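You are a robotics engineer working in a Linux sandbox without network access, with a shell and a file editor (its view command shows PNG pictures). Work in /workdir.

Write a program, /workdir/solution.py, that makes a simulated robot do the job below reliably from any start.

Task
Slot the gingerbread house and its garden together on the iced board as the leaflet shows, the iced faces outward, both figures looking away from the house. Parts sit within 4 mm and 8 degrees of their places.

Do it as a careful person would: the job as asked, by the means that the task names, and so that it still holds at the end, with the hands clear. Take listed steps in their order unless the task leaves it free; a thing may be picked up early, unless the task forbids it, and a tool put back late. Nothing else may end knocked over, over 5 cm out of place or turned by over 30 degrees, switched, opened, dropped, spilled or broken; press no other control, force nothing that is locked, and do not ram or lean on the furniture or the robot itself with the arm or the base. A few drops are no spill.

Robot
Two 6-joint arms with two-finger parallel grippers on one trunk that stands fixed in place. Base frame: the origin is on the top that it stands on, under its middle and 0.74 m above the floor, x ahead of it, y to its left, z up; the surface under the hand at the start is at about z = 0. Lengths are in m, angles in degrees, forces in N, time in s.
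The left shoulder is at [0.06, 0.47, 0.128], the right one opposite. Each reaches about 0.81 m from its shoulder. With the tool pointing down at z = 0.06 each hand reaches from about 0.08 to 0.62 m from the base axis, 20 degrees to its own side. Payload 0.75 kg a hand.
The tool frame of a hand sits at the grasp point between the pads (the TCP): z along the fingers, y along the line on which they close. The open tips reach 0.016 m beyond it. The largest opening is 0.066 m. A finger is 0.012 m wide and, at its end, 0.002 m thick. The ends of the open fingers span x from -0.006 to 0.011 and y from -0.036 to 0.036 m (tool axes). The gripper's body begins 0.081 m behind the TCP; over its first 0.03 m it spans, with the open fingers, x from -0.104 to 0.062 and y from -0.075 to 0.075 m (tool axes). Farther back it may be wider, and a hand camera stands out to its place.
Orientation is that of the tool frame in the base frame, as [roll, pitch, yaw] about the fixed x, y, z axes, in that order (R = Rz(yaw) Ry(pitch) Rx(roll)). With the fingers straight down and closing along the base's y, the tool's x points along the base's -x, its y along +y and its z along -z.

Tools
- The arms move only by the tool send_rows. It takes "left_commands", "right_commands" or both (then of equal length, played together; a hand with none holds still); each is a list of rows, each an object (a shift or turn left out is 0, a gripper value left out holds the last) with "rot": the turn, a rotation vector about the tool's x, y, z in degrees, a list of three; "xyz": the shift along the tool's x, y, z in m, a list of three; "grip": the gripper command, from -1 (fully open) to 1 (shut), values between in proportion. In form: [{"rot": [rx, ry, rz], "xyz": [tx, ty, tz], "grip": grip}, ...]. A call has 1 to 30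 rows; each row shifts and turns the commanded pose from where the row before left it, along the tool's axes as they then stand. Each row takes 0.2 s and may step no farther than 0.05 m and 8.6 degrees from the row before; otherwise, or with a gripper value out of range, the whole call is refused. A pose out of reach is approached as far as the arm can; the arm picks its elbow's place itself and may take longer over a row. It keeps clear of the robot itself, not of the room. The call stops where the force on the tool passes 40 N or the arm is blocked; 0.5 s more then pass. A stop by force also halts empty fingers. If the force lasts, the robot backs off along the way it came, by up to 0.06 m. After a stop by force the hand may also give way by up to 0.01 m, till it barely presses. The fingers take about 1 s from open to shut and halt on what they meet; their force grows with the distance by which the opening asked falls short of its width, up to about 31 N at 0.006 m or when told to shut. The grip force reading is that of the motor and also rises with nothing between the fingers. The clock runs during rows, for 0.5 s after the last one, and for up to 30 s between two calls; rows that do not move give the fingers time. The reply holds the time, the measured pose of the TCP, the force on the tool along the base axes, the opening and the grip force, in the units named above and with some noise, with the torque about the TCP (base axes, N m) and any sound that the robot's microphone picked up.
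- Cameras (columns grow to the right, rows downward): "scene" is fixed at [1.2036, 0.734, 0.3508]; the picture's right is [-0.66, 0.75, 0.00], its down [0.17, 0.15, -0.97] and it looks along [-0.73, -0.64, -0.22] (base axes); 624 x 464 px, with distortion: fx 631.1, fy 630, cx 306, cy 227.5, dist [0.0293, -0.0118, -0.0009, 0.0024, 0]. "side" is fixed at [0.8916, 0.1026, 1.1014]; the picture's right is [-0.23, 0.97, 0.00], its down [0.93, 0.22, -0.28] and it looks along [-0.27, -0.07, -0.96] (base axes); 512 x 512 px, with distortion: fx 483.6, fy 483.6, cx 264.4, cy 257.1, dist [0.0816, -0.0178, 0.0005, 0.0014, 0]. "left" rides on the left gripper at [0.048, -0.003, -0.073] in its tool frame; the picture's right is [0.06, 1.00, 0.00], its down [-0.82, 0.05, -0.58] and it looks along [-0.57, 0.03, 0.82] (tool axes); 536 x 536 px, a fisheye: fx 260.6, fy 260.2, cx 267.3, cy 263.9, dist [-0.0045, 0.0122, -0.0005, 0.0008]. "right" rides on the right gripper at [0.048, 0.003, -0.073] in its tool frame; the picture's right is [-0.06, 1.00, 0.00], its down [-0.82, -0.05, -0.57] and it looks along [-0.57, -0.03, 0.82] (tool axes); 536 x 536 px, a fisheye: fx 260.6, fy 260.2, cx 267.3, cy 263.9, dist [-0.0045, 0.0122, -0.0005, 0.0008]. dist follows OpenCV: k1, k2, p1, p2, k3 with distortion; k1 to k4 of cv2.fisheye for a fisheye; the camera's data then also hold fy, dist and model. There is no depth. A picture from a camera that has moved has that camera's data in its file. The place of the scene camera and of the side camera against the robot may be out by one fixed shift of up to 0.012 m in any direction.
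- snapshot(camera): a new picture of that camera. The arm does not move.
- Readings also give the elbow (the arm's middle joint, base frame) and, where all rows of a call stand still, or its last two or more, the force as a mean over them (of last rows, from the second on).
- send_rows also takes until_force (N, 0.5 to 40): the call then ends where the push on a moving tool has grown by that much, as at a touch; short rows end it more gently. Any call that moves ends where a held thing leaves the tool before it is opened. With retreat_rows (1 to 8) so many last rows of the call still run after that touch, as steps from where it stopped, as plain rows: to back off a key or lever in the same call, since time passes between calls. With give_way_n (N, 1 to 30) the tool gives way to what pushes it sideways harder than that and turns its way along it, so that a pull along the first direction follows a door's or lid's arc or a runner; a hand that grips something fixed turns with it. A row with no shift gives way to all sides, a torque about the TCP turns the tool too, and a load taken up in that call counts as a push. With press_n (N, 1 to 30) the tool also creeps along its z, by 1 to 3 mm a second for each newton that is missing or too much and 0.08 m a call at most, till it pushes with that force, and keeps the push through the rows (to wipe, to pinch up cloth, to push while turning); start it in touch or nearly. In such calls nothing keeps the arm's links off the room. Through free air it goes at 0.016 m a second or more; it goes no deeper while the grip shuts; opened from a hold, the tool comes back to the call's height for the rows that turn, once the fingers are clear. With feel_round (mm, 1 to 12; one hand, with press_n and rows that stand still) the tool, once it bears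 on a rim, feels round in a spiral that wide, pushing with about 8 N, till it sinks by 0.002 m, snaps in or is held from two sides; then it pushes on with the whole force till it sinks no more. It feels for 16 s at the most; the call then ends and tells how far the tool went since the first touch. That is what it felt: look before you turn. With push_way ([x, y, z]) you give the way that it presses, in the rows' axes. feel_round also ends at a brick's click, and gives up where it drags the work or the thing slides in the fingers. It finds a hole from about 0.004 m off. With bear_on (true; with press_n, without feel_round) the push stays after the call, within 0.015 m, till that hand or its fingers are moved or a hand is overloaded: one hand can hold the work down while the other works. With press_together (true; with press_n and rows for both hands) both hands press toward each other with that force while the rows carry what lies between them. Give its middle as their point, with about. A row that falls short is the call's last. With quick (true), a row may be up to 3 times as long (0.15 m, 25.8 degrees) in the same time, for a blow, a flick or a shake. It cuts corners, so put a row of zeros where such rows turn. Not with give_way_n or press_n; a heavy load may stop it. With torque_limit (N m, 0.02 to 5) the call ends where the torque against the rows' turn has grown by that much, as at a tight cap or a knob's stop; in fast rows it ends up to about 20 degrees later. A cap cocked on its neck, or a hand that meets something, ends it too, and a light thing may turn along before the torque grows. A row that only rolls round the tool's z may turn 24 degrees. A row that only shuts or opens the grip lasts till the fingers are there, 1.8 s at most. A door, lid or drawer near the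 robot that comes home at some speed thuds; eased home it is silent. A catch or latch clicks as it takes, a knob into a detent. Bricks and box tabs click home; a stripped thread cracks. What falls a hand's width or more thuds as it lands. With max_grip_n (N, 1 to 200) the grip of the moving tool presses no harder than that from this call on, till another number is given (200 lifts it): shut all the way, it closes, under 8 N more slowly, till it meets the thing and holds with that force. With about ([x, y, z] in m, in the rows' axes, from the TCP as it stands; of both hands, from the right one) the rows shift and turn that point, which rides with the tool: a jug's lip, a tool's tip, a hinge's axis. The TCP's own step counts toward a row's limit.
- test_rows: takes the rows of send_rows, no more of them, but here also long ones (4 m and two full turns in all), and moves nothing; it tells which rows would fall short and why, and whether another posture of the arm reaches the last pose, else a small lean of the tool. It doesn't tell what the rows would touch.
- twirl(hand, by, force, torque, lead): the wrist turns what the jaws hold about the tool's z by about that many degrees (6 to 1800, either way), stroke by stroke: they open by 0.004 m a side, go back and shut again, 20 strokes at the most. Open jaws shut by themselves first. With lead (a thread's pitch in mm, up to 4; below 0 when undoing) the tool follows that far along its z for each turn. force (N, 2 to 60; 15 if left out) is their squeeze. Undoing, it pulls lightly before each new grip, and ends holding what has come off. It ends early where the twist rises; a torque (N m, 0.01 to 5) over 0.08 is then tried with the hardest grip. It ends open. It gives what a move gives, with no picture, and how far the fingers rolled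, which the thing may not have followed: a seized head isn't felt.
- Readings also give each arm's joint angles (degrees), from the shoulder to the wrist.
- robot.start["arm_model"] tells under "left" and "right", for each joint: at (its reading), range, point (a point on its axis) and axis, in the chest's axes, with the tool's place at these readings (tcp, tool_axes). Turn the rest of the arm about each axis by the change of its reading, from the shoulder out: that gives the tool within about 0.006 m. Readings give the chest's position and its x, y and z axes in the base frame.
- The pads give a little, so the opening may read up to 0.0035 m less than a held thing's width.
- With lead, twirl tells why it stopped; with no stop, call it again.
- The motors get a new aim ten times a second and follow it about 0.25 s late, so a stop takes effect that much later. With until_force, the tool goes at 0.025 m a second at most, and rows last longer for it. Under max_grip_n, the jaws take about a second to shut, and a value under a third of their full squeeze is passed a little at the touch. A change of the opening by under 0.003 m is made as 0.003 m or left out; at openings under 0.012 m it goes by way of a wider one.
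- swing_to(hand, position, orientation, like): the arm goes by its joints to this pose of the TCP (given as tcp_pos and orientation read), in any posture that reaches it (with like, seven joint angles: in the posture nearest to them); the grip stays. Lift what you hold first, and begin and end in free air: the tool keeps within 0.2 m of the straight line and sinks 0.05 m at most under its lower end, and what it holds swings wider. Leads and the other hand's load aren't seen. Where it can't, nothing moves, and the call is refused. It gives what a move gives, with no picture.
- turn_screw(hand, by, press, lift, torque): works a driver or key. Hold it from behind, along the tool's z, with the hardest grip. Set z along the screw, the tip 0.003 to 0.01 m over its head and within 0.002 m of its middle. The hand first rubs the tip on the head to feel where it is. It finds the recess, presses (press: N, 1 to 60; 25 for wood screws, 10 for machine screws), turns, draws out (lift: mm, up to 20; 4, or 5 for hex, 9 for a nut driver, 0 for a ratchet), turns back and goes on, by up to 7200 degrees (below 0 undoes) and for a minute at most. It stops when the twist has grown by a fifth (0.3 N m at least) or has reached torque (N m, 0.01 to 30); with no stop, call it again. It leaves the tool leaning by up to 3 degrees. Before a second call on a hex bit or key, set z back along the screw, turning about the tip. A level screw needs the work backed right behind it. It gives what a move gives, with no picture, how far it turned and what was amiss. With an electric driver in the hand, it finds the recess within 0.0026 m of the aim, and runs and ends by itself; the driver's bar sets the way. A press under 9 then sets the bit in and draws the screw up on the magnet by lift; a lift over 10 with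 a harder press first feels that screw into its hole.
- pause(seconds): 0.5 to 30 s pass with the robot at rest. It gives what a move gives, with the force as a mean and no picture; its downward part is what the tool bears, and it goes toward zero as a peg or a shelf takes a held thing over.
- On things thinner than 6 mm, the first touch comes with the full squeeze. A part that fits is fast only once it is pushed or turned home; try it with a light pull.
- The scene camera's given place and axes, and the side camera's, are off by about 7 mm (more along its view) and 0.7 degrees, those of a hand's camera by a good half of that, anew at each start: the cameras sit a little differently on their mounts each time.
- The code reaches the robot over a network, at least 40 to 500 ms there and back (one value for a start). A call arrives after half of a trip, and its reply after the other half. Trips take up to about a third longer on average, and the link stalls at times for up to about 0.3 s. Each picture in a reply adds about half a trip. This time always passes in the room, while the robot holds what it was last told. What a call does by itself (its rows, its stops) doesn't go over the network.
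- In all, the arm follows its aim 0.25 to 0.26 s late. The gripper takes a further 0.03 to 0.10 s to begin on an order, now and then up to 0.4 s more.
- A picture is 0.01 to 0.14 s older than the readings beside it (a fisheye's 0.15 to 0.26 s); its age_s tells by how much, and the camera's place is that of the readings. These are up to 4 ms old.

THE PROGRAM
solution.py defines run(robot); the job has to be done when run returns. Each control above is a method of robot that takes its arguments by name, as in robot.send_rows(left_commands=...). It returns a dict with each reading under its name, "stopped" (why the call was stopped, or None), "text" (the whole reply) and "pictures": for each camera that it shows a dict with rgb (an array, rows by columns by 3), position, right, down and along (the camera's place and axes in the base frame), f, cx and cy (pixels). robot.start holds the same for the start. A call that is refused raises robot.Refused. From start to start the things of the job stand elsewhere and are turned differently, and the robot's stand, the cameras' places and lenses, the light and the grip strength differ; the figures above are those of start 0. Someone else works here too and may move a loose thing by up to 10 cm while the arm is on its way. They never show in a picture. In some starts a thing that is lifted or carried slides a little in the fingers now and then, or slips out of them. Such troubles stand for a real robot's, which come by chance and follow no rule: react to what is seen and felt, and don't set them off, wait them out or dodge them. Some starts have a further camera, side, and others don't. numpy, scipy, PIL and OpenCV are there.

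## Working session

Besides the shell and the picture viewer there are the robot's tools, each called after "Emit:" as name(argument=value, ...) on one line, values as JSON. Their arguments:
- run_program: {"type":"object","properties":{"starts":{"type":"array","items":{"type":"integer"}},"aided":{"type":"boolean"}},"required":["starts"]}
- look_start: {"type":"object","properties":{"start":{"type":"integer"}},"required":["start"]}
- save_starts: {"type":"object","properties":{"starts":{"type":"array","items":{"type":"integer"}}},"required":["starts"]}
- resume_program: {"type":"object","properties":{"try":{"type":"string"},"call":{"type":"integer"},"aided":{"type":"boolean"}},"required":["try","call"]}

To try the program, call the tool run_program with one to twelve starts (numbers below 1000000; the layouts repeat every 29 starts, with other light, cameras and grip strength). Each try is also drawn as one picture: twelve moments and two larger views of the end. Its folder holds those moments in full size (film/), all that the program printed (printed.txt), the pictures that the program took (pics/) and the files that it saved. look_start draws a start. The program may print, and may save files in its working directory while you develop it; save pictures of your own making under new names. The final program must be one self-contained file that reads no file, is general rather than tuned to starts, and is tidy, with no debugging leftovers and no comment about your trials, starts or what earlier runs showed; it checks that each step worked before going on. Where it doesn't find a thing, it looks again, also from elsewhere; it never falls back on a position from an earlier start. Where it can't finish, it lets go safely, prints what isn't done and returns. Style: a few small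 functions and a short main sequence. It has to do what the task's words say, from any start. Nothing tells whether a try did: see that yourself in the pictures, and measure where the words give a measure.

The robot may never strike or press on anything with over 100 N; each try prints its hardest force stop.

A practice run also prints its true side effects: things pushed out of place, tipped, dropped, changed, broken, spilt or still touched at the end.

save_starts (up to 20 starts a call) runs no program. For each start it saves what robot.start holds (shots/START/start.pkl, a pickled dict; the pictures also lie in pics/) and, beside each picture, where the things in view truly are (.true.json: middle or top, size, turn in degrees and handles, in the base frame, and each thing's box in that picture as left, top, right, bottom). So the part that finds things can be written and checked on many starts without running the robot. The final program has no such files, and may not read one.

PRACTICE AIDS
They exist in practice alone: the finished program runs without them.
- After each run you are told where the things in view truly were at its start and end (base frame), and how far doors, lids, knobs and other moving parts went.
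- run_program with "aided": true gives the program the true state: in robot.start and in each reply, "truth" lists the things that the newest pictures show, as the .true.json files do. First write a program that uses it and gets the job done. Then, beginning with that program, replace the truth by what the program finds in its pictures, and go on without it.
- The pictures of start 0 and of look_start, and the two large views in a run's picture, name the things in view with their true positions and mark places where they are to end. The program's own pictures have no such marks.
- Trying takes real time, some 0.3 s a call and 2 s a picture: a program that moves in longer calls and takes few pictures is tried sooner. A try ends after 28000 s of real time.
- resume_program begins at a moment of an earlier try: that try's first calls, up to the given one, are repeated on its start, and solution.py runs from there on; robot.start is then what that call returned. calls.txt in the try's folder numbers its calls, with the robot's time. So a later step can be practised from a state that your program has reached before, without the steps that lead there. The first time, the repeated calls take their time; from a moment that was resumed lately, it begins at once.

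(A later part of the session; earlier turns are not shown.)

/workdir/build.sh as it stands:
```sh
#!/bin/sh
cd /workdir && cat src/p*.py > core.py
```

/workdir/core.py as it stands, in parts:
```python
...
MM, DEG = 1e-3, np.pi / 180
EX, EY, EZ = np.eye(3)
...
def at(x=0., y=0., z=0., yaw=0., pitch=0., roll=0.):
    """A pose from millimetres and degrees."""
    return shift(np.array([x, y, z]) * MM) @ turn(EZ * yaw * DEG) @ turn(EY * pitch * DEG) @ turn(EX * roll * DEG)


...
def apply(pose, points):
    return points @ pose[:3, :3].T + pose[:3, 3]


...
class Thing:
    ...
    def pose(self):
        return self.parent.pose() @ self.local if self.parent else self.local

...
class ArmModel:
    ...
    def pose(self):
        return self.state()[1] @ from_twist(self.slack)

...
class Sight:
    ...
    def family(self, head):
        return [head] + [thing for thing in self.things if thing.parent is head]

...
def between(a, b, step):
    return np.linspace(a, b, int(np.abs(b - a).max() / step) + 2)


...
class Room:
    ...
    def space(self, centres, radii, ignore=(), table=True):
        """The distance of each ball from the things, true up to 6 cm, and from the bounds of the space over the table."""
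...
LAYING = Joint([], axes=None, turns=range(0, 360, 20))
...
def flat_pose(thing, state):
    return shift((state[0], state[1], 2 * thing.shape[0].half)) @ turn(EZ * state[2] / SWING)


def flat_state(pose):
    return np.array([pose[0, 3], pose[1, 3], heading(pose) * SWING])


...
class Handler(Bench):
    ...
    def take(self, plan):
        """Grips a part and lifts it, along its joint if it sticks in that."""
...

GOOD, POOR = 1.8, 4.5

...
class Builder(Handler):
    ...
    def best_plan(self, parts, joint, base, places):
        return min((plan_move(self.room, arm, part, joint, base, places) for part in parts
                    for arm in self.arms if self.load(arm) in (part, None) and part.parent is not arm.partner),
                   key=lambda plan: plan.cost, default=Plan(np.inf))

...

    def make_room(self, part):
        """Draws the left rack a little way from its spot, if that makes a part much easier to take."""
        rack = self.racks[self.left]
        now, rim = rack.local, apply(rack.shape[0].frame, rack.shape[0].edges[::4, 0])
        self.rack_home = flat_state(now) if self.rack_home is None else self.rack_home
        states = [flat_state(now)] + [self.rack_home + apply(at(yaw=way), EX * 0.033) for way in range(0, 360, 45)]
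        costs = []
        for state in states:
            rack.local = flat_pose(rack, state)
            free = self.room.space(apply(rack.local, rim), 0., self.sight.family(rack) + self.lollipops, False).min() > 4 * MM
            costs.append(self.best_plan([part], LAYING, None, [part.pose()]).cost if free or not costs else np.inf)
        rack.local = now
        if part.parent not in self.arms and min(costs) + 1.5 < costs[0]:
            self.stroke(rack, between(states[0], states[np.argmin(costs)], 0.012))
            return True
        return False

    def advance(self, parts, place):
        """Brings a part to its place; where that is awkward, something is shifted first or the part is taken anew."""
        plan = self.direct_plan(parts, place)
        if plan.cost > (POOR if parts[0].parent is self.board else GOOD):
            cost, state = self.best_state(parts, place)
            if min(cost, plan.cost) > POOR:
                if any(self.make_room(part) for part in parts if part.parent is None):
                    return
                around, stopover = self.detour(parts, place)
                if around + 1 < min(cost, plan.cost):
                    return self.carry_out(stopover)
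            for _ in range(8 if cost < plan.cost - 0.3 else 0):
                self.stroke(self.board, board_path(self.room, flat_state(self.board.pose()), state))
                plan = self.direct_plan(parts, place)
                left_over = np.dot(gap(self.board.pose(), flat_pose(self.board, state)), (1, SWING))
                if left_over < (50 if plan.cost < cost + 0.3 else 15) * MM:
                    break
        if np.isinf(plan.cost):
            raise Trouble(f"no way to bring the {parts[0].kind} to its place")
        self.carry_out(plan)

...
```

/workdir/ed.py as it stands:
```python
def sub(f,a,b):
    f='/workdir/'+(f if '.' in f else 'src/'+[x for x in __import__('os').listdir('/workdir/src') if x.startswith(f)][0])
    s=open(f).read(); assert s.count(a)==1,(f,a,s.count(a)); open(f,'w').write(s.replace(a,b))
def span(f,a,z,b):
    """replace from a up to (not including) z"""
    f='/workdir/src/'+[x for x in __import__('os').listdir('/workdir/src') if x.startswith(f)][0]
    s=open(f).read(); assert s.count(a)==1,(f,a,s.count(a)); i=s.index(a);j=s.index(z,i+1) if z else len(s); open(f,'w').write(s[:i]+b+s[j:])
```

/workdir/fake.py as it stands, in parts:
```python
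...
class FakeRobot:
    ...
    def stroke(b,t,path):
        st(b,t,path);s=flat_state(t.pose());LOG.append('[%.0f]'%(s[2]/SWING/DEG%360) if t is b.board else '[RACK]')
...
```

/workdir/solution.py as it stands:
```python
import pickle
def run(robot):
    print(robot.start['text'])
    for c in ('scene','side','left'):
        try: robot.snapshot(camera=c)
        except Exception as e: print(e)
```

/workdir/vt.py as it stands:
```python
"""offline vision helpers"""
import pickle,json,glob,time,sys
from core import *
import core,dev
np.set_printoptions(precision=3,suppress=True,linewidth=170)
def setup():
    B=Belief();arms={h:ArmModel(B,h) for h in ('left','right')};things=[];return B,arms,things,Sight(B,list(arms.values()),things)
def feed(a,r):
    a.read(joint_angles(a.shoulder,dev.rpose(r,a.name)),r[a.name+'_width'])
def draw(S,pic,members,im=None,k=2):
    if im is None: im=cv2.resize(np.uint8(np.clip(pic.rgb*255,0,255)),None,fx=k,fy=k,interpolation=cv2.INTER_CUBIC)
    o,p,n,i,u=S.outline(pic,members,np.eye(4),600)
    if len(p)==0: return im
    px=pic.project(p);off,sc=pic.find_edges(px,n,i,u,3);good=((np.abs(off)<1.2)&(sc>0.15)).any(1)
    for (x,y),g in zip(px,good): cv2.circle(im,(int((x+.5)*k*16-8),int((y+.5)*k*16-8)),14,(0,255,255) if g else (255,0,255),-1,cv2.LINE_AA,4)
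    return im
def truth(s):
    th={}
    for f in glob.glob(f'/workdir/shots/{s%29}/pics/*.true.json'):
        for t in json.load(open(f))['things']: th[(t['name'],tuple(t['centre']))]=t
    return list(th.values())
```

```bash
cd /workdir; cat src/p4_vision.py; cat dbg.py; cat sol_dev.py
```

```text
# ---------------------------------------------------------------- seeing

# Log red over green, log green over blue and log brightness of each colour, and how far they vary.
SHADES = np.array([(0, 0, 0), (0.21, 0.48, -0.6), (0.54, 0.66, -1.35), (-0.32, 0.63, -1.45), (0.33, 0.53, -1.7),
                   (0, 0.14, -0.12), (0.11, 0.28, -0.65), (1.15, 0.35, -1.3), (0.28, 1.5, -0.95), (0.03, 0.22, -1.3)])
SPREADS = np.array([(9, 9, 9), (0.05, 0.08, 0.42), (0.1, 0.18, 0.45), (0.14, 0.14, 0.42), (0.1, 0.15, 0.38),
                    (0.05, 0.08, 0.2), (0.055, 0.08, 0.6), (0.25, 0.2, 0.45), (0.1, 0.35, 0.4), (0.08, 0.12, 0.45)])


def shades(rgb):
    logs = np.log(np.maximum(rgb, 0) + 0.03)
    return np.stack([logs[..., 0] - logs[..., 1], logs[..., 1] - logs[..., 2], logs.mean(-1)], -1)


def unlikeness(shade, colour, shadow=0.):
    """How far shades lie from a colour; shadows may darken it, and sugar takes on the table's tint in them."""
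    excess = shade - SHADES[colour]
    excess = excess + np.multiply.outer(colour == SUGAR, (0.18, 0.26, 0)) * excess[..., 2:]
    return np.linalg.norm(excess / np.maximum(SPREADS[colour], (excess < 0) * (0, 0, shadow)), axis=-1)


class Picture:
    """A picture of a fisheye hand camera, scaled so that the table's wood has its usual colour."""

    def __init__(self, arm, data):
        self.arm, self.q, self.opening, self.bends = arm, arm.q, arm.opening, np.asarray(data["dist"])
        self.focal, self.centre = np.array([data["f"], data["fy"]]), np.array([data["cx"], data["cy"]])
        self.rgb = np.float32(data["rgb"]) / 255
        self.lit = cv2.erode(np.uint8(cv2.blur(self.rgb.max(2), (5, 5)) > 0.02), np.ones((5, 5)), borderValue=0)
        if arm.white_balance is None:
            arm.white_balance = self.balance()
        self.rgb *= np.float32(arm.white_balance)

    def balance(self):
        x, y = np.meshgrid(np.arange(0.3, 0.62, 0.005), np.arange(0.2, 0.65, 0.005) * self.arm.side)
        rgb = self.sample(self.project(apply(inverse(self.arm.camera()), np.stack([x, y, 0 * x], -1))))
        wood = rgb[np.linalg.norm((shades(rgb) - SHADES[WOOD]) / (0.15, 0.25, 0.5), axis=-1) < 1.5]
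        return np.array([0.74, 0.585, 0.335]) / np.median(wood, 0) if len(wood) > 50 else np.ones(3)

    def stretch(self, angle):
        return 1 + np.polyval(np.r_[self.bends[::-1], 0], angle ** 2)

    def project(self, points):
        radius = np.hypot(points[..., 0], points[..., 1]) + 1e-12
        angle = np.minimum(np.arctan2(radius, points[..., 2]), 1.6)
        return points[..., :2] * (angle * self.stretch(angle) / radius)[..., None] * self.focal + self.centre

    def rays(self, pixels):
        flat = (pixels - self.centre) / self.focal
        angle = radius = np.linalg.norm(flat, axis=-1) + 1e-12
        for _ in range(4):
            angle = radius / self.stretch(angle)
        return np.concatenate([flat * (np.sin(angle) / radius)[..., None], np.cos(angle)[..., None]], -1)

    def sample(self, pixels, image=None):
        pixels = np.float32(pixels)
        return cv2.remap(self.rgb if image is None else image, pixels[..., 0], pixels[..., 1], cv2.INTER_LINEAR)

    def shows(self, pixels):
        return self.sample(pixels[None], self.lit)[0] > 0 if len(pixels) else np.zeros(0, bool)

    def slopes(self, points, normals):
        """How far edge points move along their normals in the picture for a twist in the camera's frame."""
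        pixels = self.project(points)
        along = np.stack([np.sum((self.project(points + 1e-6 * axis) - pixels) * normals, 1) for axis in np.eye(3)], 1) / 1e-6
        return np.c_[along, np.cross(points, along)]

    def find_edges(self, pixels, normals, inner, outer, reach):
        """Offsets and scores of the three likeliest steps from the inner to the outer colour along each normal."""
        offsets = np.arange(-np.ceil(reach) - 2, np.ceil(reach) + 2.1, 0.5)
        line = pixels[:, None] + offsets[:, None] * normals[:, None]
        aside = 0.7 * normals[:, None, ::-1] * (1, -1)
        profile = (self.sample(line + aside) + self.sample(line - aside)) / 2
        strength = np.linalg.norm(profile[:, 5:-1] + profile[:, 4:-2] - profile[:, 2:-4] - profile[:, 1:-5], axis=-1)
        before, peak, after = strength[:, :-2], strength[:, 1:-1], strength[:, 2:]
        found = offsets[4:-4] + 0.25 * (before - after) / np.minimum(before - 2 * peak + after, -1e-9)
        shade = shades(profile)
        inside, outside = unlikeness(shade, inner[:, None], 0.6), unlikeness(shade, outer[:, None], 0.6)
        contrast = inside[:, 8:] - inside[:, :-8] + np.clip(outside[:, :-8] - outside[:, 8:], -1.5, 1.5)
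        contrast[(inner == SUGAR) & (outer == WHITE)] = 2
        score = (np.clip(contrast / 3, 0, 1) * np.exp(-(inside[:, :-8] / 4.5) ** 2) * np.clip(peak / 0.12, 0, 1)
                 * (0.4 + 0.6 * np.exp(-(outside[:, 8:] / 4.5) ** 2)) * ((peak >= before) & (peak > after)))
        best = np.argsort(-score, 1)[:, :3]
        return np.clip(np.take_along_axis(found, best, 1), -99, 99), np.take_along_axis(score, best, 1)


class Sight:
    """Matches things to pictures and feeds what is seen to the belief."""

    def __init__(self, belief, arms, things):
        self.belief, self.arms, self.things = belief, arms, things

    def family(self, head):
        return [head] + [thing for thing in self.things if thing.parent is head]

    def cast(self, eye, rays, poses, balls):
        """Range, colour and thing that each ray meets first; the balls of the robot count as no thing."""
        with np.errstate(divide="ignore", invalid="ignore"):
            ranges = np.where(rays[:, 2] < 0, -eye[2] / rays[:, 2], 9.)
        spots = eye + rays * ranges[:, None]
        colours = np.where((rays[:, 2] < 0) & (spots[:, 0] < 0.68) & (np.abs(spots[:, 1]) < 0.75), WOOD, ANY)
        owners = np.full(len(rays), None)
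        for thing, pose in poses.items():
            middle, radius = thing.bounds()
            toward = apply(pose, middle) - eye
            k = np.flatnonzero(toward @ toward - np.maximum(rays @ toward, 0) ** 2 < radius ** 2)
            for slab, frame in thing.slabs(pose, eye) if len(k) else ():
                far, colour = slab.hit(apply(inverse(frame), eye), rays[k] @ frame[:3, :3])
                nearer = far < ranges[k]
                ranges[k[nearer]], colours[k[nearer]], owners[k[nearer]] = far[nearer], colour[nearer], thing
        for centres, radii in balls:
            apart = np.linalg.norm(centres - eye, axis=1) > radii + 0.02
            centres, radii = centres[apart] - eye, radii[apart] + 0.5 * MM
            along = rays @ centres.T
            far = np.where((np.sum(centres ** 2, 1) - along ** 2 < radii ** 2) & (along > 0), along - radii, np.inf).min(1)
            nearer = far < ranges
            ranges[nearer], colours[nearer], owners[nearer] = far[nearer], ANY, None
        return ranges, colours, owners

    def outline(self, picture, members, moved, limit):
        """Edge points of the members, moved in the camera's frame, that should show with a contrast.

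        Gives their owners, places in the camera's frame, normals in the picture and inner and outer colours.
        """
        camera = picture.arm.camera()
        eye, displacement = camera[:3, 3], camera @ moved @ inverse(camera)
        poses = {thing: displacement @ thing.pose() if thing in members else thing.pose() for thing in self.things}
        owners, points, tangents = [], [], []
        for thing in members:
            for slab, frame in thing.slabs(poses[thing], eye):
                view = apply(inverse(frame), eye) - slab.edges[:, 0]
                first, second = (np.sum(view * slab.edges[:, k], 1) > 0 for k in (2, 3))
                edges = slab.edges[((first != second) | first & (slab.rim != slab.colour)) & (slab.colour != WOOD)]
                points.append(apply(inverse(camera) @ frame, edges[:, 0]))
                tangents.append(edges[:, 1] @ (inverse(camera) @ frame)[:3, :3].T)
                owners += [thing] * len(edges)
        owners, points, tangents = np.array(owners), np.vstack(points), np.vstack(tangents)
        pixels = picture.project(points)
        along = picture.project(points + 1e-4 * tangents) - pixels
        density = np.linalg.norm(along, axis=1) * 1e4 * np.linalg.norm(points, axis=1) / picture.focal[0]
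        k = np.flatnonzero(picture.shows(pixels) & ((np.arange(len(points)) * 0.618) % 1 < density))
        k = k[np.linspace(0, len(k) - 1, min(len(k), 2 * limit)).astype(int)]
        owners, points, pixels, normals = owners[k], points[k], pixels[k], unit(along[k, ::-1] * (1, -1))
        rays = picture.rays(np.vstack([pixels - 1.3 * normals, pixels + 1.3 * normals])) @ camera[:3, :3].T
        balls = [arm.spheres(arm.state()[0], arm.opening) for arm in self.arms]
        ranges, colours, hits = (result.reshape(2, -1) for result in self.cast(eye, rays, poses, balls))
        beyond = ranges / np.linalg.norm(points, axis=1) - 1
        own = (hits == owners) & (np.abs(beyond) < 0.07)
        flip = ~own[0] | (colours[0] == ANY) | own[1] & (colours[1] != ANY) & (colours[1] < colours[0])
        inner, outer = np.where(flip, colours[::-1], colours)
        k = own.any(0) & (own | (beyond > -0.02)).all(0) & (inner != outer) & (inner != ANY) & np.where(flip, own[1], own[0])
        return owners[k], points[k], (normals * np.where(flip, -1, 1)[:, None])[k], inner[k], outer[k]

    def relative(self, picture, thing):
        """How the thing's twist in the camera's frame depends on all estimated errors."""
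        return adjoint(inverse(picture.arm.camera())) @ (thing.jacobian() - picture.arm.jacobian(of_camera=True))

    def align(self, picture, members):
        """Finds the rigid move that lays the members' edges on the picture's, from many starts within the doubt.

        Gives the move, the matches, and for every edge point its owner and whether it was matched.
        """
        jacobian = self.relative(picture, members[0])
        doubt = jacobian @ self.belief.covariance @ jacobian.T + np.diag(sigmas(0.2, 0.2, 0.2, 0.02, 0.02, 0.02) ** 2)
        stiffness, moved, reach = np.linalg.inv(doubt), np.eye(4), np.inf
        while True:
            owners, points, normals, inner, outer = self.outline(picture, members, moved, 100 + 50 * min(len(members), 5))
            if len(points) < 12:
                return moved, None, owners, np.zeros(len(points), bool)
            slopes, pixels = picture.slopes(points, normals), picture.project(points)
            first = reach == np.inf
            reach = np.clip(3 * np.sqrt(np.sum(slopes @ doubt * slopes, 1).mean()), 3, 45) if first else max(3, reach / 4)
            offsets, scores = picture.find_edges(pixels, normals, inner, outer, reach)
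            so_far, twists = to_twist(moved), np.zeros((1, 6))
            if first and reach > 3:
                twists = np.vstack([twists, RNG.multivariate_normal(np.zeros(6), 1.5 * doubt, 10 + 2 * int(reach), method="eigh")])
            for width in np.geomspace(max(reach / 3.5, 1.5), max(reach / 20, 0.7), 8):
                misses = offsets - (twists @ slopes.T)[..., None]
                weights = scores * np.exp(-0.5 * (misses / width) ** 2)
                agreement = weights.max(-1)
                misses, weights = np.sum(weights * misses, -1) / (weights.sum(-1) + 1e-9), agreement / width ** 2
                hessians = np.swapaxes(weights[..., None] * slopes, 1, 2) @ slopes + stiffness
                pulls = (weights * misses) @ slopes - (twists + so_far) @ stiffness
                twists = twists + np.linalg.solve(hessians, pulls[..., None])[..., 0]
            best = np.argmax(agreement.sum(1) - 0.5 * np.sum((twists + so_far) @ stiffness * (twists + so_far), 1))
            before, moved = moved, from_twist(twists[best]) @ moved
            if reach <= 3:
                break
        misses = np.abs(offsets - (slopes @ twists[best])[:, None])
        pick = np.argmax(scores * np.exp(-0.5 * (misses / 1.2) ** 2), 1)[:, None]
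        offsets, scores, misses = (np.take_along_axis(values, pick, 1)[:, 0] for values in (offsets, scores, misses))
        matches = apply(inverse(before), points), pixels + offsets[:, None] * normals, normals, scores
        return moved, matches, owners, (scores > 0.15) & (misses < 1.1 + 0.4 * MM * picture.focal[0] / np.linalg.norm(points, axis=1))

    def absorb(self, picture, thing, local, seen, normals, scores, start):
        """Corrects the belief by one thing's matched edge points, given in its own frame."""
        def linearise():
            points = apply(inverse(picture.arm.camera()) @ thing.pose(), local)
            misses, slopes = np.sum((seen - picture.project(points)) * normals, 1), picture.slopes(points, normals)
            return self.relative(picture, thing), slopes.T * weights @ slopes, slopes.T * weights @ misses

        points = apply(start, local)
        noise = np.hypot(0.35, 0.25 * MM * picture.focal[0] / np.linalg.norm(points, axis=1))
        misses = np.sum((seen - picture.project(points)) * normals, 1)
        weights = scores / (noise ** 2 + 2 * misses ** 2) * min(0.5, 40 / len(local))
        self.belief.correct(linearise)

    def match(self, picture, members, needed=0.5):
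        """Matches things that move as one and, if enough of their edges are there, believes it."""
        moved, matches, owners, good = self.align(picture, members)
        own = good[owners == members[0]]
        accepted = good.sum() >= 15 and good.mean() >= needed or own.sum() >= 25 and own.mean() >= needed + 0.2
        seen_from = {thing: inverse(picture.arm.camera()) @ thing.pose() for thing in members}
        for thing in members:
            k = good & (owners == thing)
            thing.edges_seen = np.sum(owners == thing)
            thing.support = k.sum() / max(thing.edges_seen, 1)
            if accepted and k.sum() >= 5 and thing.support > 0.3:
                points, seen, normals, scores = (values[k] for values in matches)
                self.absorb(picture, thing, apply(inverse(seen_from[thing]), points), seen, normals, scores, moved @ seen_from[thing])
        return accepted

    def probes(self, members, base):
        """Points on and around the members, with the colour that should (+1) or should not (-1) be there."""
        rows, share = [], int(np.clip(150 / len(members) / len(members[0].shape), 16, 60))
        for thing in members:
            pose = base @ inverse(members[0].pose()) @ thing.pose()
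            for slab, frame in thing.slabs(pose, pose[:3, 3] + EZ + 0.3 * EX):
                flat = RNG.uniform(slab.low - 8 * MM, slab.high + 8 * MM, (4000, 2))
                distance = slab.distance(np.insert(flat, 1, 0, 1))
                points = apply(frame, np.insert(flat, 1, -slab.half, 1))
                shown = (points[:, 2] > (base[2, 3] if thing.parent is members[0] else 0)) & (slab.colour != WOOD)
                inside = (distance < 0) & (slab.lookup(slab.colours, flat) == slab.colour)
                outside = (distance > 4 * MM) & (distance < 0.2 * slab.size + 8 * MM)
                for chosen, sign in ((inside, 1), (outside, -1)):
                    rows += [(*point, slab.colour, sign) for point in points[chosen & shown][:share]]
        return np.array(rows)

    def unexplained(self, picture, members):
        """For each colour of the members, how like it the pixels are that no other thing accounts for."""
        camera, (height, width) = picture.arm.camera(), picture.lit.shape
        pixels = np.stack(np.meshgrid(np.arange(1.5, width, 4), np.arange(1.5, height, 4)), -1)
        poses = {thing: thing.pose() for thing in self.things if thing not in members}
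        known = self.cast(camera[:3, 3], picture.rays(pixels.reshape(-1, 2)) @ camera[:3, :3].T, poses, [])[1]
        shade, result = shades(picture.rgb), {}
        for colour in {slab.colour for thing in members for slab in thing.shape}:
            taken = np.isin(known, (WHITE, SUGAR) if colour in (WHITE, SUGAR) else colour).reshape(pixels.shape[:2])
            taken = cv2.resize(cv2.dilate(np.uint8(taken), np.ones((3, 3))), (width, height))
            result[colour] = np.float32(np.exp(-(unlikeness(shade, colour) / 3) ** 2) * (taken == 0))
        return result

    def sweep(self, views, probes, region, step, yaws):
        """Turns and shifts within the region that lay the probes on their colours, the likeliest first."""
        border = int(np.hypot(probes[:, 0], probes[:, 1]).max() / step) + 2
        xs, ys = (low + step * np.arange(-border, int((high - low) / step) + border + 1) for low, high in region)
        keys, layers = [(round(z / (2 * step)), int(colour)) for _, _, z, colour, _ in probes], {}
        for level, colour in set(keys):
            grid = np.stack(np.meshgrid(xs, ys, [level * 2 * step], indexing="ij"), -1)[:, :, 0]
            layer = sum(picture.sample(picture.project(apply(inverse(camera), grid)), likeness[colour])
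                        for picture, camera, likeness in views)
            layers[level, colour] = cv2.blur(layer, (2, 2), anchor=(0, 0))
        scores = np.zeros((len(yaws), len(xs) - 2 * border, len(ys) - 2 * border), np.float32)
        for score, yaw in zip(scores, yaws):
            cells = np.floor(apply(turn(EZ * yaw), probes[:, :3]) / step).astype(int) + border
            for (i, j, _), key, sign in zip(cells, keys, probes[:, 4]):
                score += np.float32(sign) * layers[key][i:i + score.shape[0], j:j + score.shape[1]]
        while True:
            k, i, j = np.unravel_index(scores.argmax(), scores.shape)
            yield shift((xs[i + border], ys[j + border], 0)) @ turn(EZ * yaws[k])
            near = int(0.02 / step)
            scores[np.abs(wrap(yaws - yaws[k])) < 25 * DEG, max(i - near, 0):i + near, max(j - near, 0):j + near] = -np.inf

    def recall(self, pictures):
        """Goes through pictures, each with its arm as it stood then."""
        for picture in pictures:
            arm = picture.arm
            now = arm.q, arm.opening
            arm.read(picture.q, picture.opening)
            yield picture
            arm.read(*now)

    def choose(self, pictures, head, parent, candidates, sigma):
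        """Believes the candidate for a thing's pose that fits the pictures best, if it fits them well."""
        members, before, scores = self.family(head), (head.parent, head.local), []
        for local in candidates:
            head.put(parent, local, sigma)
            good = np.concatenate([self.align(picture, members)[3] for picture in self.recall(pictures)])
            scores.append(good.sum() - 1.2 * np.sum(~good))
        head.put(parent, candidates[np.argmax(scores)], sigma)
        if max(scores) > 25 and any([self.match(picture, members) for picture in self.recall(pictures)]):
            head.misses = 0
            return True
        head.put(*before, sigma)
        return False

    def locate(self, pictures, head, postures, region, yaws, sigma, step, count=3):
        """Searches a region for a thing in any of its postures."""
        members = self.family(head)
        views = [(picture, picture.arm.camera(), self.unexplained(picture, members)) for picture in self.recall(pictures)]
        candidates = [move @ posture for posture in postures for _, move
                      in zip(range(count), self.sweep(views, self.probes(members, posture), region, step, yaws))]
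        return self.choose(pictures, head, None, candidates, sigma)
"""debug hooks around core (development only)"""
import sys,pickle,time,traceback,os
sys.path.insert(0,'/workdir')
from core import *
import core,dev,vt
np.set_printoptions(precision=1,suppress=True,linewidth=200)
G={'n':0,'calls':0,'t0':time.time()}
def L(*a):
    with open('log.txt','a') as f: print(*a,file=f)
def tw(T): t=to_twist(T);return '[%.1f %.1f %.1f | %.1f %.1f %.1f]'%(*(t[:3]/MM),*(t[3:]/DEG))
def fs(t): s=flat_state(t.pose());return '(%.0f,%.0f,%.0f)'%(s[0]/MM,s[1]/MM,s[2]/SWING/DEG%360)
def bs(b): return fs(b.board)
def mark(x): G.setdefault('sum',[]).append(x)
def wrap_method(cls,name,before=None,after=None):
    f=getattr(cls,name)
    def g(self,*a,**k):
        if before: before(self,*a,**k)
        r=f(self,*a,**k)
        if after: after(self,r,*a,**k)
        return r
    setattr(cls,name,g)
def state(b):
    ix=lambda p: None if p is None else p.name if isinstance(p,ArmModel) else b.things.index(p)
    return {'things':[(t.kind,ix(t.parent),None if t.local is NOWHERE else t.local.copy()) for t in b.things],'arms':[(a.errors.copy(),a.q,a.opening,a.white_balance,a.command) for a in b.arms],'cov':np.float32(b.belief.covariance),'more':[(t.place,t.apart) for t in b.things],'home':b.rack_home}
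def restore(b,s):
    for t,(k,p,l) in zip(b.things,s['things']):
        t.parent=None if p is None else getattr(b,p) if isinstance(p,str) else b.things[p];t.local=NOWHERE if l is None else l
        t.place=None
        if 'more' not in s and t.parent is b.board:
            t.place=min((pl@at(yaw=y) for kk,pl in STEPS if kk==k for y in JOINTS[k].turns),key=lambda pl:np.dot(gap(pl,l),(1,.01)))
    for t,(pl,ap) in zip(b.things,s.get('more',())): t.place,t.apart=pl,ap
    b.rack_home=s.get('home')
    for a,(e,q,o,w,c) in zip(b.arms,s['arms']): a.errors[:]=e;a.q,a.opening,a.white_balance,a.command,a.cached=q,o,w,c,None
    b.belief.covariance=np.float64(s['cov'])
def after_snap(a,r):
    G['n']+=1;b=G['b']
    pickle.dump((state(b),a.name,G['raw']),open('look%03d.pkl'%G['n'],'wb'))
_P=Picture.__init__
def P(self,arm,data): G['raw']=data;_P(self,arm,data)
Picture.__init__=P
wrap_method(Arm,'snapshot',after=after_snap)
def after_look(b,r,arm):
    pic,seen=r;o=''
    for h in b.things:
        if b.head(h) is h and h.local is not NOWHERE:
            f=[x for x in b.things if b.head(x) is h];n=sum(x.edges_seen for x in f)
            if n>=12: o+=' %s%s:%d/%d'%('' if h in seen else '!',h.kind[:6],100*sum(x.support*x.edges_seen for x in f)/n,n)
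    L('   look %d %s%s'%(G['n'],arm.name[0],o),*['MISS %s %d'%(t.kind,t.misses) for t in b.things if t.misses])
wrap_method(Bench,'look',after=after_look)
def after_init(b,r,robot):
    G['b']=b
    for name in ('send_rows','swing_to','pause','snapshot'):
        def mk(f):
            def g(**k): G['calls']+=1;r=f(**k);G['time']=r.get('time_s',G.get('time'));return r
            return g
        try: setattr(robot,name,mk(getattr(robot,name)))
        except AttributeError: pass
wrap_method(Builder,'__init__',after=after_init)
def after_send(a,r,*x,**k):
    if G.get('trace'): G['trace'](a)
wrap_method(Arm,'send',after=after_send)
def before_fit(b,plan):
    L('   inhand',tw(plan.part.local@plan.grasp),'q',plan.arm.q/DEG,'leeway',b.leeway(plan));G['eng']=-1
    def tr(a):
        h,s=plan.offset(plan.tip);L('      h %.1f aside %s rot'%(h/MM,s),to_twist(inverse(plan.place())@plan.part.pose())[3:]/DEG)
    G['trace']=tr
def end_trace(*a,**k): G['trace']=None
wrap_method(Handler,'fit',before=before_fit)
wrap_method(Handler,'engage',after=lambda b,r,plan,level,aside:L('    engage %.0f'%(level/MM),aside,r))
def after_letgo(b,r,plan): L('DONE',plan.part.kind,'misses',G['eng'],'seen at',tw(inverse(plan.place())@plan.part.pose()),'misfit %.2f'%misfit(plan.part,plan.place()));mark('%s%s%s'%(plan.part.kind[:2],G['eng'] or '','' if plan.base is b.board else 'P'))
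wrap_method(Handler,'let_go',before=end_trace,after=after_letgo)
def before_co(b,plan):
    G['trace']=None;L('MOVE',plan.part.kind,plan.arm.name,'cost %.1f width %.0f lean %.0f tip %d'%(plan.cost,plan.width/MM,np.arccos(-plan.grasp[2,2])/DEG,plan.tip),'grasp at',plan.grasp[:3,3]/MM,'board',bs(b),'call',G['calls'],'t %.0f'%(time.time()-G['t0']),'' if plan.base is b.board else 'STOPOVER')
wrap_method(Handler,'carry_out',before=before_co)
def after_grip(b,r,arm,thing,grasp,width): L('   grip',thing.kind,'w %.1f'%(arm.opening/MM),'err',tw(inverse(thing.pose()@grasp)@arm.pose()),'q',arm.q/DEG)
wrap_method(Handler,'grip',after=after_grip)
def before_stroke(b,thing,path):
    G['trace']=None;L('STROKE',thing.kind,fs(thing),'to',path[-1]/(MM,MM,SWING*DEG),'n',len(path),'call',G['calls']);G['trace']=lambda a:L('      at',fs(thing))
def after_stroke(b,r,thing,path): G['trace']=None;L('   stroke end',fs(thing));mark('S' if thing is b.board else 'RACK')
wrap_method(Handler,'stroke',before=before_stroke,after=after_stroke)
def before_rec(b,trouble):
    G['trace']=None;mark('!');L('TROUBLE',trouble,'call',G['calls'],' <'.join('%s'%f.name for f in traceback.extract_tb(trouble.__traceback__)[::-1] if f.name!='g'))
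wrap_method(Builder,'recover',before=before_rec)
def after_survey(b,r): L('SURVEY',[(t.kind,np.round(t.pose()[:3,3]*1e3).tolist(),round(heading(t.pose())/DEG)) for t in b.things if t.parent is None])
wrap_method(Bench,'survey',after=after_survey)
def before_release(b,arm,opening,share=1): L('   release w %.1f'%(arm.opening/MM))
wrap_method(Handler,'release',before=before_release)
def after_review(b,r,plan,bend=0):
    G['eng']+=bend>0;h,s=plan.offset(plan.tip);L('    review h %.1f top %.1f'%(h/MM,plan.highest()/MM),s,'rot',to_twist(inverse(plan.place())@plan.part.pose())[3:]/DEG,'inhand',tw(plan.part.local@plan.grasp))
wrap_method(Handler,'review',after=after_review)
def after_study(b,r,t): L('STUDY',np.round(t.pose()[:3,3]*1e3,1),'axis',np.round(t.pose()[:3,2],2).tolist())
wrap_method(Bench,'study',after=after_study)
wrap_method(Bench,'find',after=lambda b,r,t:L('FIND',t.kind,r,np.round(t.pose()[:3,3]*1e3,1),'y',np.round(t.pose()[:3,1],2).tolist(),'z',np.round(t.pose()[:3,2],2).tolist(),'on',getattr(t.parent,'kind',t.parent and 'arm')))
def after_measure(b,r,parts):
    for p in parts:
        m=misfit(p,b.board.pose()@p.place)
        if m>.5 or p.wobbly or p not in r: L('AUDIT',p.kind,'%.2f'%m,tw(inverse(p.place)@p.local),'' if p in r else 'UNSEEN')
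    mark('A%.2f'%max(misfit(p,b.board.pose()@p.place) for p in parts))
wrap_method(Builder,'measure',after=after_measure)
def before_hear(a,reply):
    if reply['stopped'] or 'out of reach' in reply['text'] or 'sound' in reply['text'] or 'hear' in reply['text']:
        L('EVENT call',G['calls'],[l for l in reply['text'].split('\n') if not l.startswith(('left_','right_','chest','time_s','left joints','right joints','stops so'))])
wrap_method(Arm,'hear',before=before_hear)
def finish():
    print(' '.join(G.get('sum',[])),'| calls',G['calls'],'looks',G['n'],'real %.0f'%(time.time()-G['t0']),'cpu %.0f'%time.process_time())
    pickle.dump(state(G['b']),open('end.pkl','wb'))
def resumed(robot,run,n):
    """builder in the state before look n of a run (resume at the pause before that snapshot)"""
    b=Builder(robot);s,name,raw=pickle.load(open(f'/workdir/runs/{run}/look{n:03d}.pkl','rb'));restore(b,s)
    for a in b.arms: a.take_readings(robot.start)
    b.look(getattr(b,name));return b
import sys; sys.path.insert(0,'/workdir')
from dbg import *
def run(robot):
    try: core.run(robot)
    finally: finish()
```

```bash
cd /workdir; cat ed.py; cat > /tmp/e.py <<'E'
import sys; sys.path.insert(0,'/workdir')
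from ed import *
sub('p8',"""            if min(cost, plan.cost) > POOR:
                if any(self.make_room(part) for part in parts if part.parent is None):
                    return
""","""            if min(cost, plan.cost) > FAIR and self.make_room(parts):
                return
            if min(cost, plan.cost) > POOR:
""")
sub('p8',"GOOD, POOR = 1.8, 4.5","GOOD, FAIR, POOR = 1.8, 2.9, 4.5")
span('p8',"    def make_room(self, part):","    def advance(",'''    def make_room(self, parts):
        """Draws the left rack a little way from its spot, if that makes one of the parts much easier to take."""
        rack = self.racks[self.left]
        now, rim = rack.local, apply(rack.shape[0].frame, rack.shape[0].edges[::4, 0])
        self.rack_home = flat_state(now) if self.rack_home is None else self.rack_home
        states = [flat_state(now)] + [self.rack_home + apply(at(yaw=way), EX * 0.033) for way in range(0, 360, 45)]
        costs = np.full(len(states), np.inf)
        for k, state in enumerate(states):
            rack.local = flat_pose(rack, state)
            if not k or self.room.space(apply(rack.local, rim), 0., self.sight.family(rack) + self.lollipops, False).min() > 4 * MM:
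                costs[k] = min((self.best_plan([part], LAYING, None, [part.pose()]).cost
                                for part in parts if part.parent in (None, rack)), default=np.inf)
        rack.local = now
        if costs.min() + 1.2 < costs[0]:
            with contextlib.suppress(Barred):
                self.stroke(rack, between(states[0], states[costs.argmin()], 0.012))
                return True
        return False

''')
E
python /tmp/e.py; ./build.sh; cat fk.sh; cat fake.py | head -80
```

```text
def sub(f,a,b):
    f='/workdir/'+(f if '.' in f else 'src/'+[x for x in __import__('os').listdir('/workdir/src') if x.startswith(f)][0])
    s=open(f).read(); assert s.count(a)==1,(f,a,s.count(a)); open(f,'w').write(s.replace(a,b))
def span(f,a,z,b):
    """replace from a up to (not including) z"""
    f='/workdir/src/'+[x for x in __import__('os').listdir('/workdir/src') if x.startswith(f)][0]
    s=open(f).read(); assert s.count(a)==1,(f,a,s.count(a)); i=s.index(a);j=s.index(z,i+1) if z else len(s); open(f,'w').write(s[:i]+b+s[j:])
#!/bin/sh
cd /workdir; export OMP_NUM_THREADS=1 OPENBLAS_NUM_THREADS=1
echo "$@" | tr ' ' '\n' | xargs -P2 -n1 python fake.py > w/fake.txt 2>&1; sort -n w/fake.txt | cut -c1-200
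"""kinematic stand-in for the robot: tests planning logic only"""
import sys,pickle,time,traceback
from vt import *
class FakeRobot:
    def __init__(s,n): s.start=pickle.load(open(f'/workdir/shots/{n%29}/start.pkl','rb'))
CNT={'calls':0,'looks':0}
def patch():
    def drive(a,goals,pace,rests=0): a.read(goals[-1].copy(),a.opening);CNT['calls']+=1
    def so(a,w): a.read(a.q,w if w>0 else a.expect)
    Arm.drive=drive;Arm.anchor=lambda a:None;Arm.set_opening=so;Arm.squeeze=lambda a,f:so(a,0)
    Arm.wait=lambda a:None
    def look(b,arm):
        CNT['looks']+=1;return None,set(b.things)
    Bench.look=look;Bench.study=lambda *a:None
    g=Builder.grip
    def grip(b,arm,thing,grasp,width): arm.expect=width-0.001;return g(b,arm,thing,grasp,width)
    Builder.grip=grip
    c=Builder.carry_out
    def co(b,plan):
        LOG.append('%s%s%.1f%s'%(plan.part.kind[:2],plan.arm.name[0].upper(),plan.cost,('r' if plan.width>.01 and plan.part.kind not in('chimney','lollipop') or plan.width<.0045 else '')+('d%.0f'%(16-inverse(plan.grasp)[2,3]*1e3)+'b%.0f'%(np.arccos(abs(plan.grasp[2,1]))/DEG)+'r' if plan.width==.02 else '')+('' if plan.base is b.board else 'P')));c(b,plan)
    Builder.carry_out=co
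    lg=Builder.let_go
    def let_go(b,plan):
        plan.arm.read(plan.arm.reading(plan.arm.posture(plan.hand(0))),plan.arm.opening);lg(b,plan)
    Builder.let_go=let_go
    st=Builder.stroke
    def stroke(b,t,path):
        st(b,t,path);s=flat_state(t.pose());LOG.append('[%.0f]'%(s[2]/SWING/DEG%360) if t is b.board else '[RACK]')
    Builder.stroke=stroke
LOG=[]
def bench(s,pose=None):
    b=Builder(FakeRobot(s));th=truth(s%29)
    for a in b.arms:
        a.errors[:]=0;a.read(a.rest,0.066);a.command=a.rest
    t=[t for t in th if 'board' in t['name']][0]
    b.board.local=at(t['centre'][0]*1e3,t['centre'][1]*1e3,18,yaw=t['yaw']) if pose is None else at(pose[0],pose[1],18,yaw=pose[2])
    for a,nm,k in ((b.right,'chocolate door','door'),(b.left,'gingerbread man','man')):
        u=[t for t in th if t['name']==nm][0];loc=[p for kk,p in RACKS[a.name] if kk==k][0]
        b.racks[a].local=at(u['centre'][0]*1e3,u['centre'][1]*1e3,20,yaw=u['yaw'])@inverse(loc)
    b.leaflet.local=at(min(285,t['centre'][0]*1e3-185),0,0,yaw=90)
    for l,x in zip(b.lollipops,(300,400)): l.local=at(x,560,10,yaw=180,pitch=80.8)
    rng=np.random.default_rng(s);cs=[[t['centre'] for t in truth(k) if 'lollipop' in t['name']][0] for k in np.array((s,s+7,s+11,s+13,s+3,s+5))%29]
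    for l in b.lollipops: l.local=NOWHERE
    for l in b.lollipops:
        while l.local is NOWHERE:
            c=np.array(cs.pop(0) if cs else (rng.uniform(.3,.6),.55))*1e3
            for yaw in rng.uniform(0,360,30):
                T=at(c[0],c[1],10,yaw=yaw)@at(x=20)@at(pitch=80.8);r=l.spheres()
                if b.room.space(apply(T,r[:,:3]),r[:,3],(l,),table=False).min()>0: l.local=T;break
    return b
if __name__=='__main__':
  patch()
  for s in map(int,sys.argv[1:]):
    b=bench(s);LOG.clear();t0=time.time()
    W=pickle.load(open('/workdir/w/worlds.pkl','rb'))
    if s in W:
        for t,(k,p,l) in zip(b.things,W[s]['things']): t.local=l
    for kind,local in STEPS:
        try: b.fill(kind,local) or b.fill(kind,local) or b.fill(kind,local) or LOG.append('!!thrice')
        except Trouble as e:
            LOG.append('!!'+str(e)[:28])
            for p in b.loose_parts(kind,local)[:1]: p.put(b.board,local,SEATED);p.place=local
            for a in b.arms: a.read(a.rest,0.066)
    print(s,'%.0fs'%(time.time()-t0),' '.join(x for x in LOG if x[0] in '![' or x[-1] in 'rP' or float(x[3:6])>1.75),flush=True)
```

```bash
cd /workdir; time ./fk.sh 2 17; cp sol_dev.py solution.py
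```

```text
2 174s [120] [180] doR2.4 [165] [150] [135] loL1.0d6b90r loL2.3d3b43rP [165] loL1.3d6b43r [RACK] snL1.5P snL2.0 maL1.1P [210]
17 98s [120] [180] [165] [165] [120] [135] loL0.7d6b90r [165] loL1.0d6b43r [RACK] [210] snL3.1 maL0.9P
real	2m54.945s
user	4m24.167s
sys	0m5.374s
```

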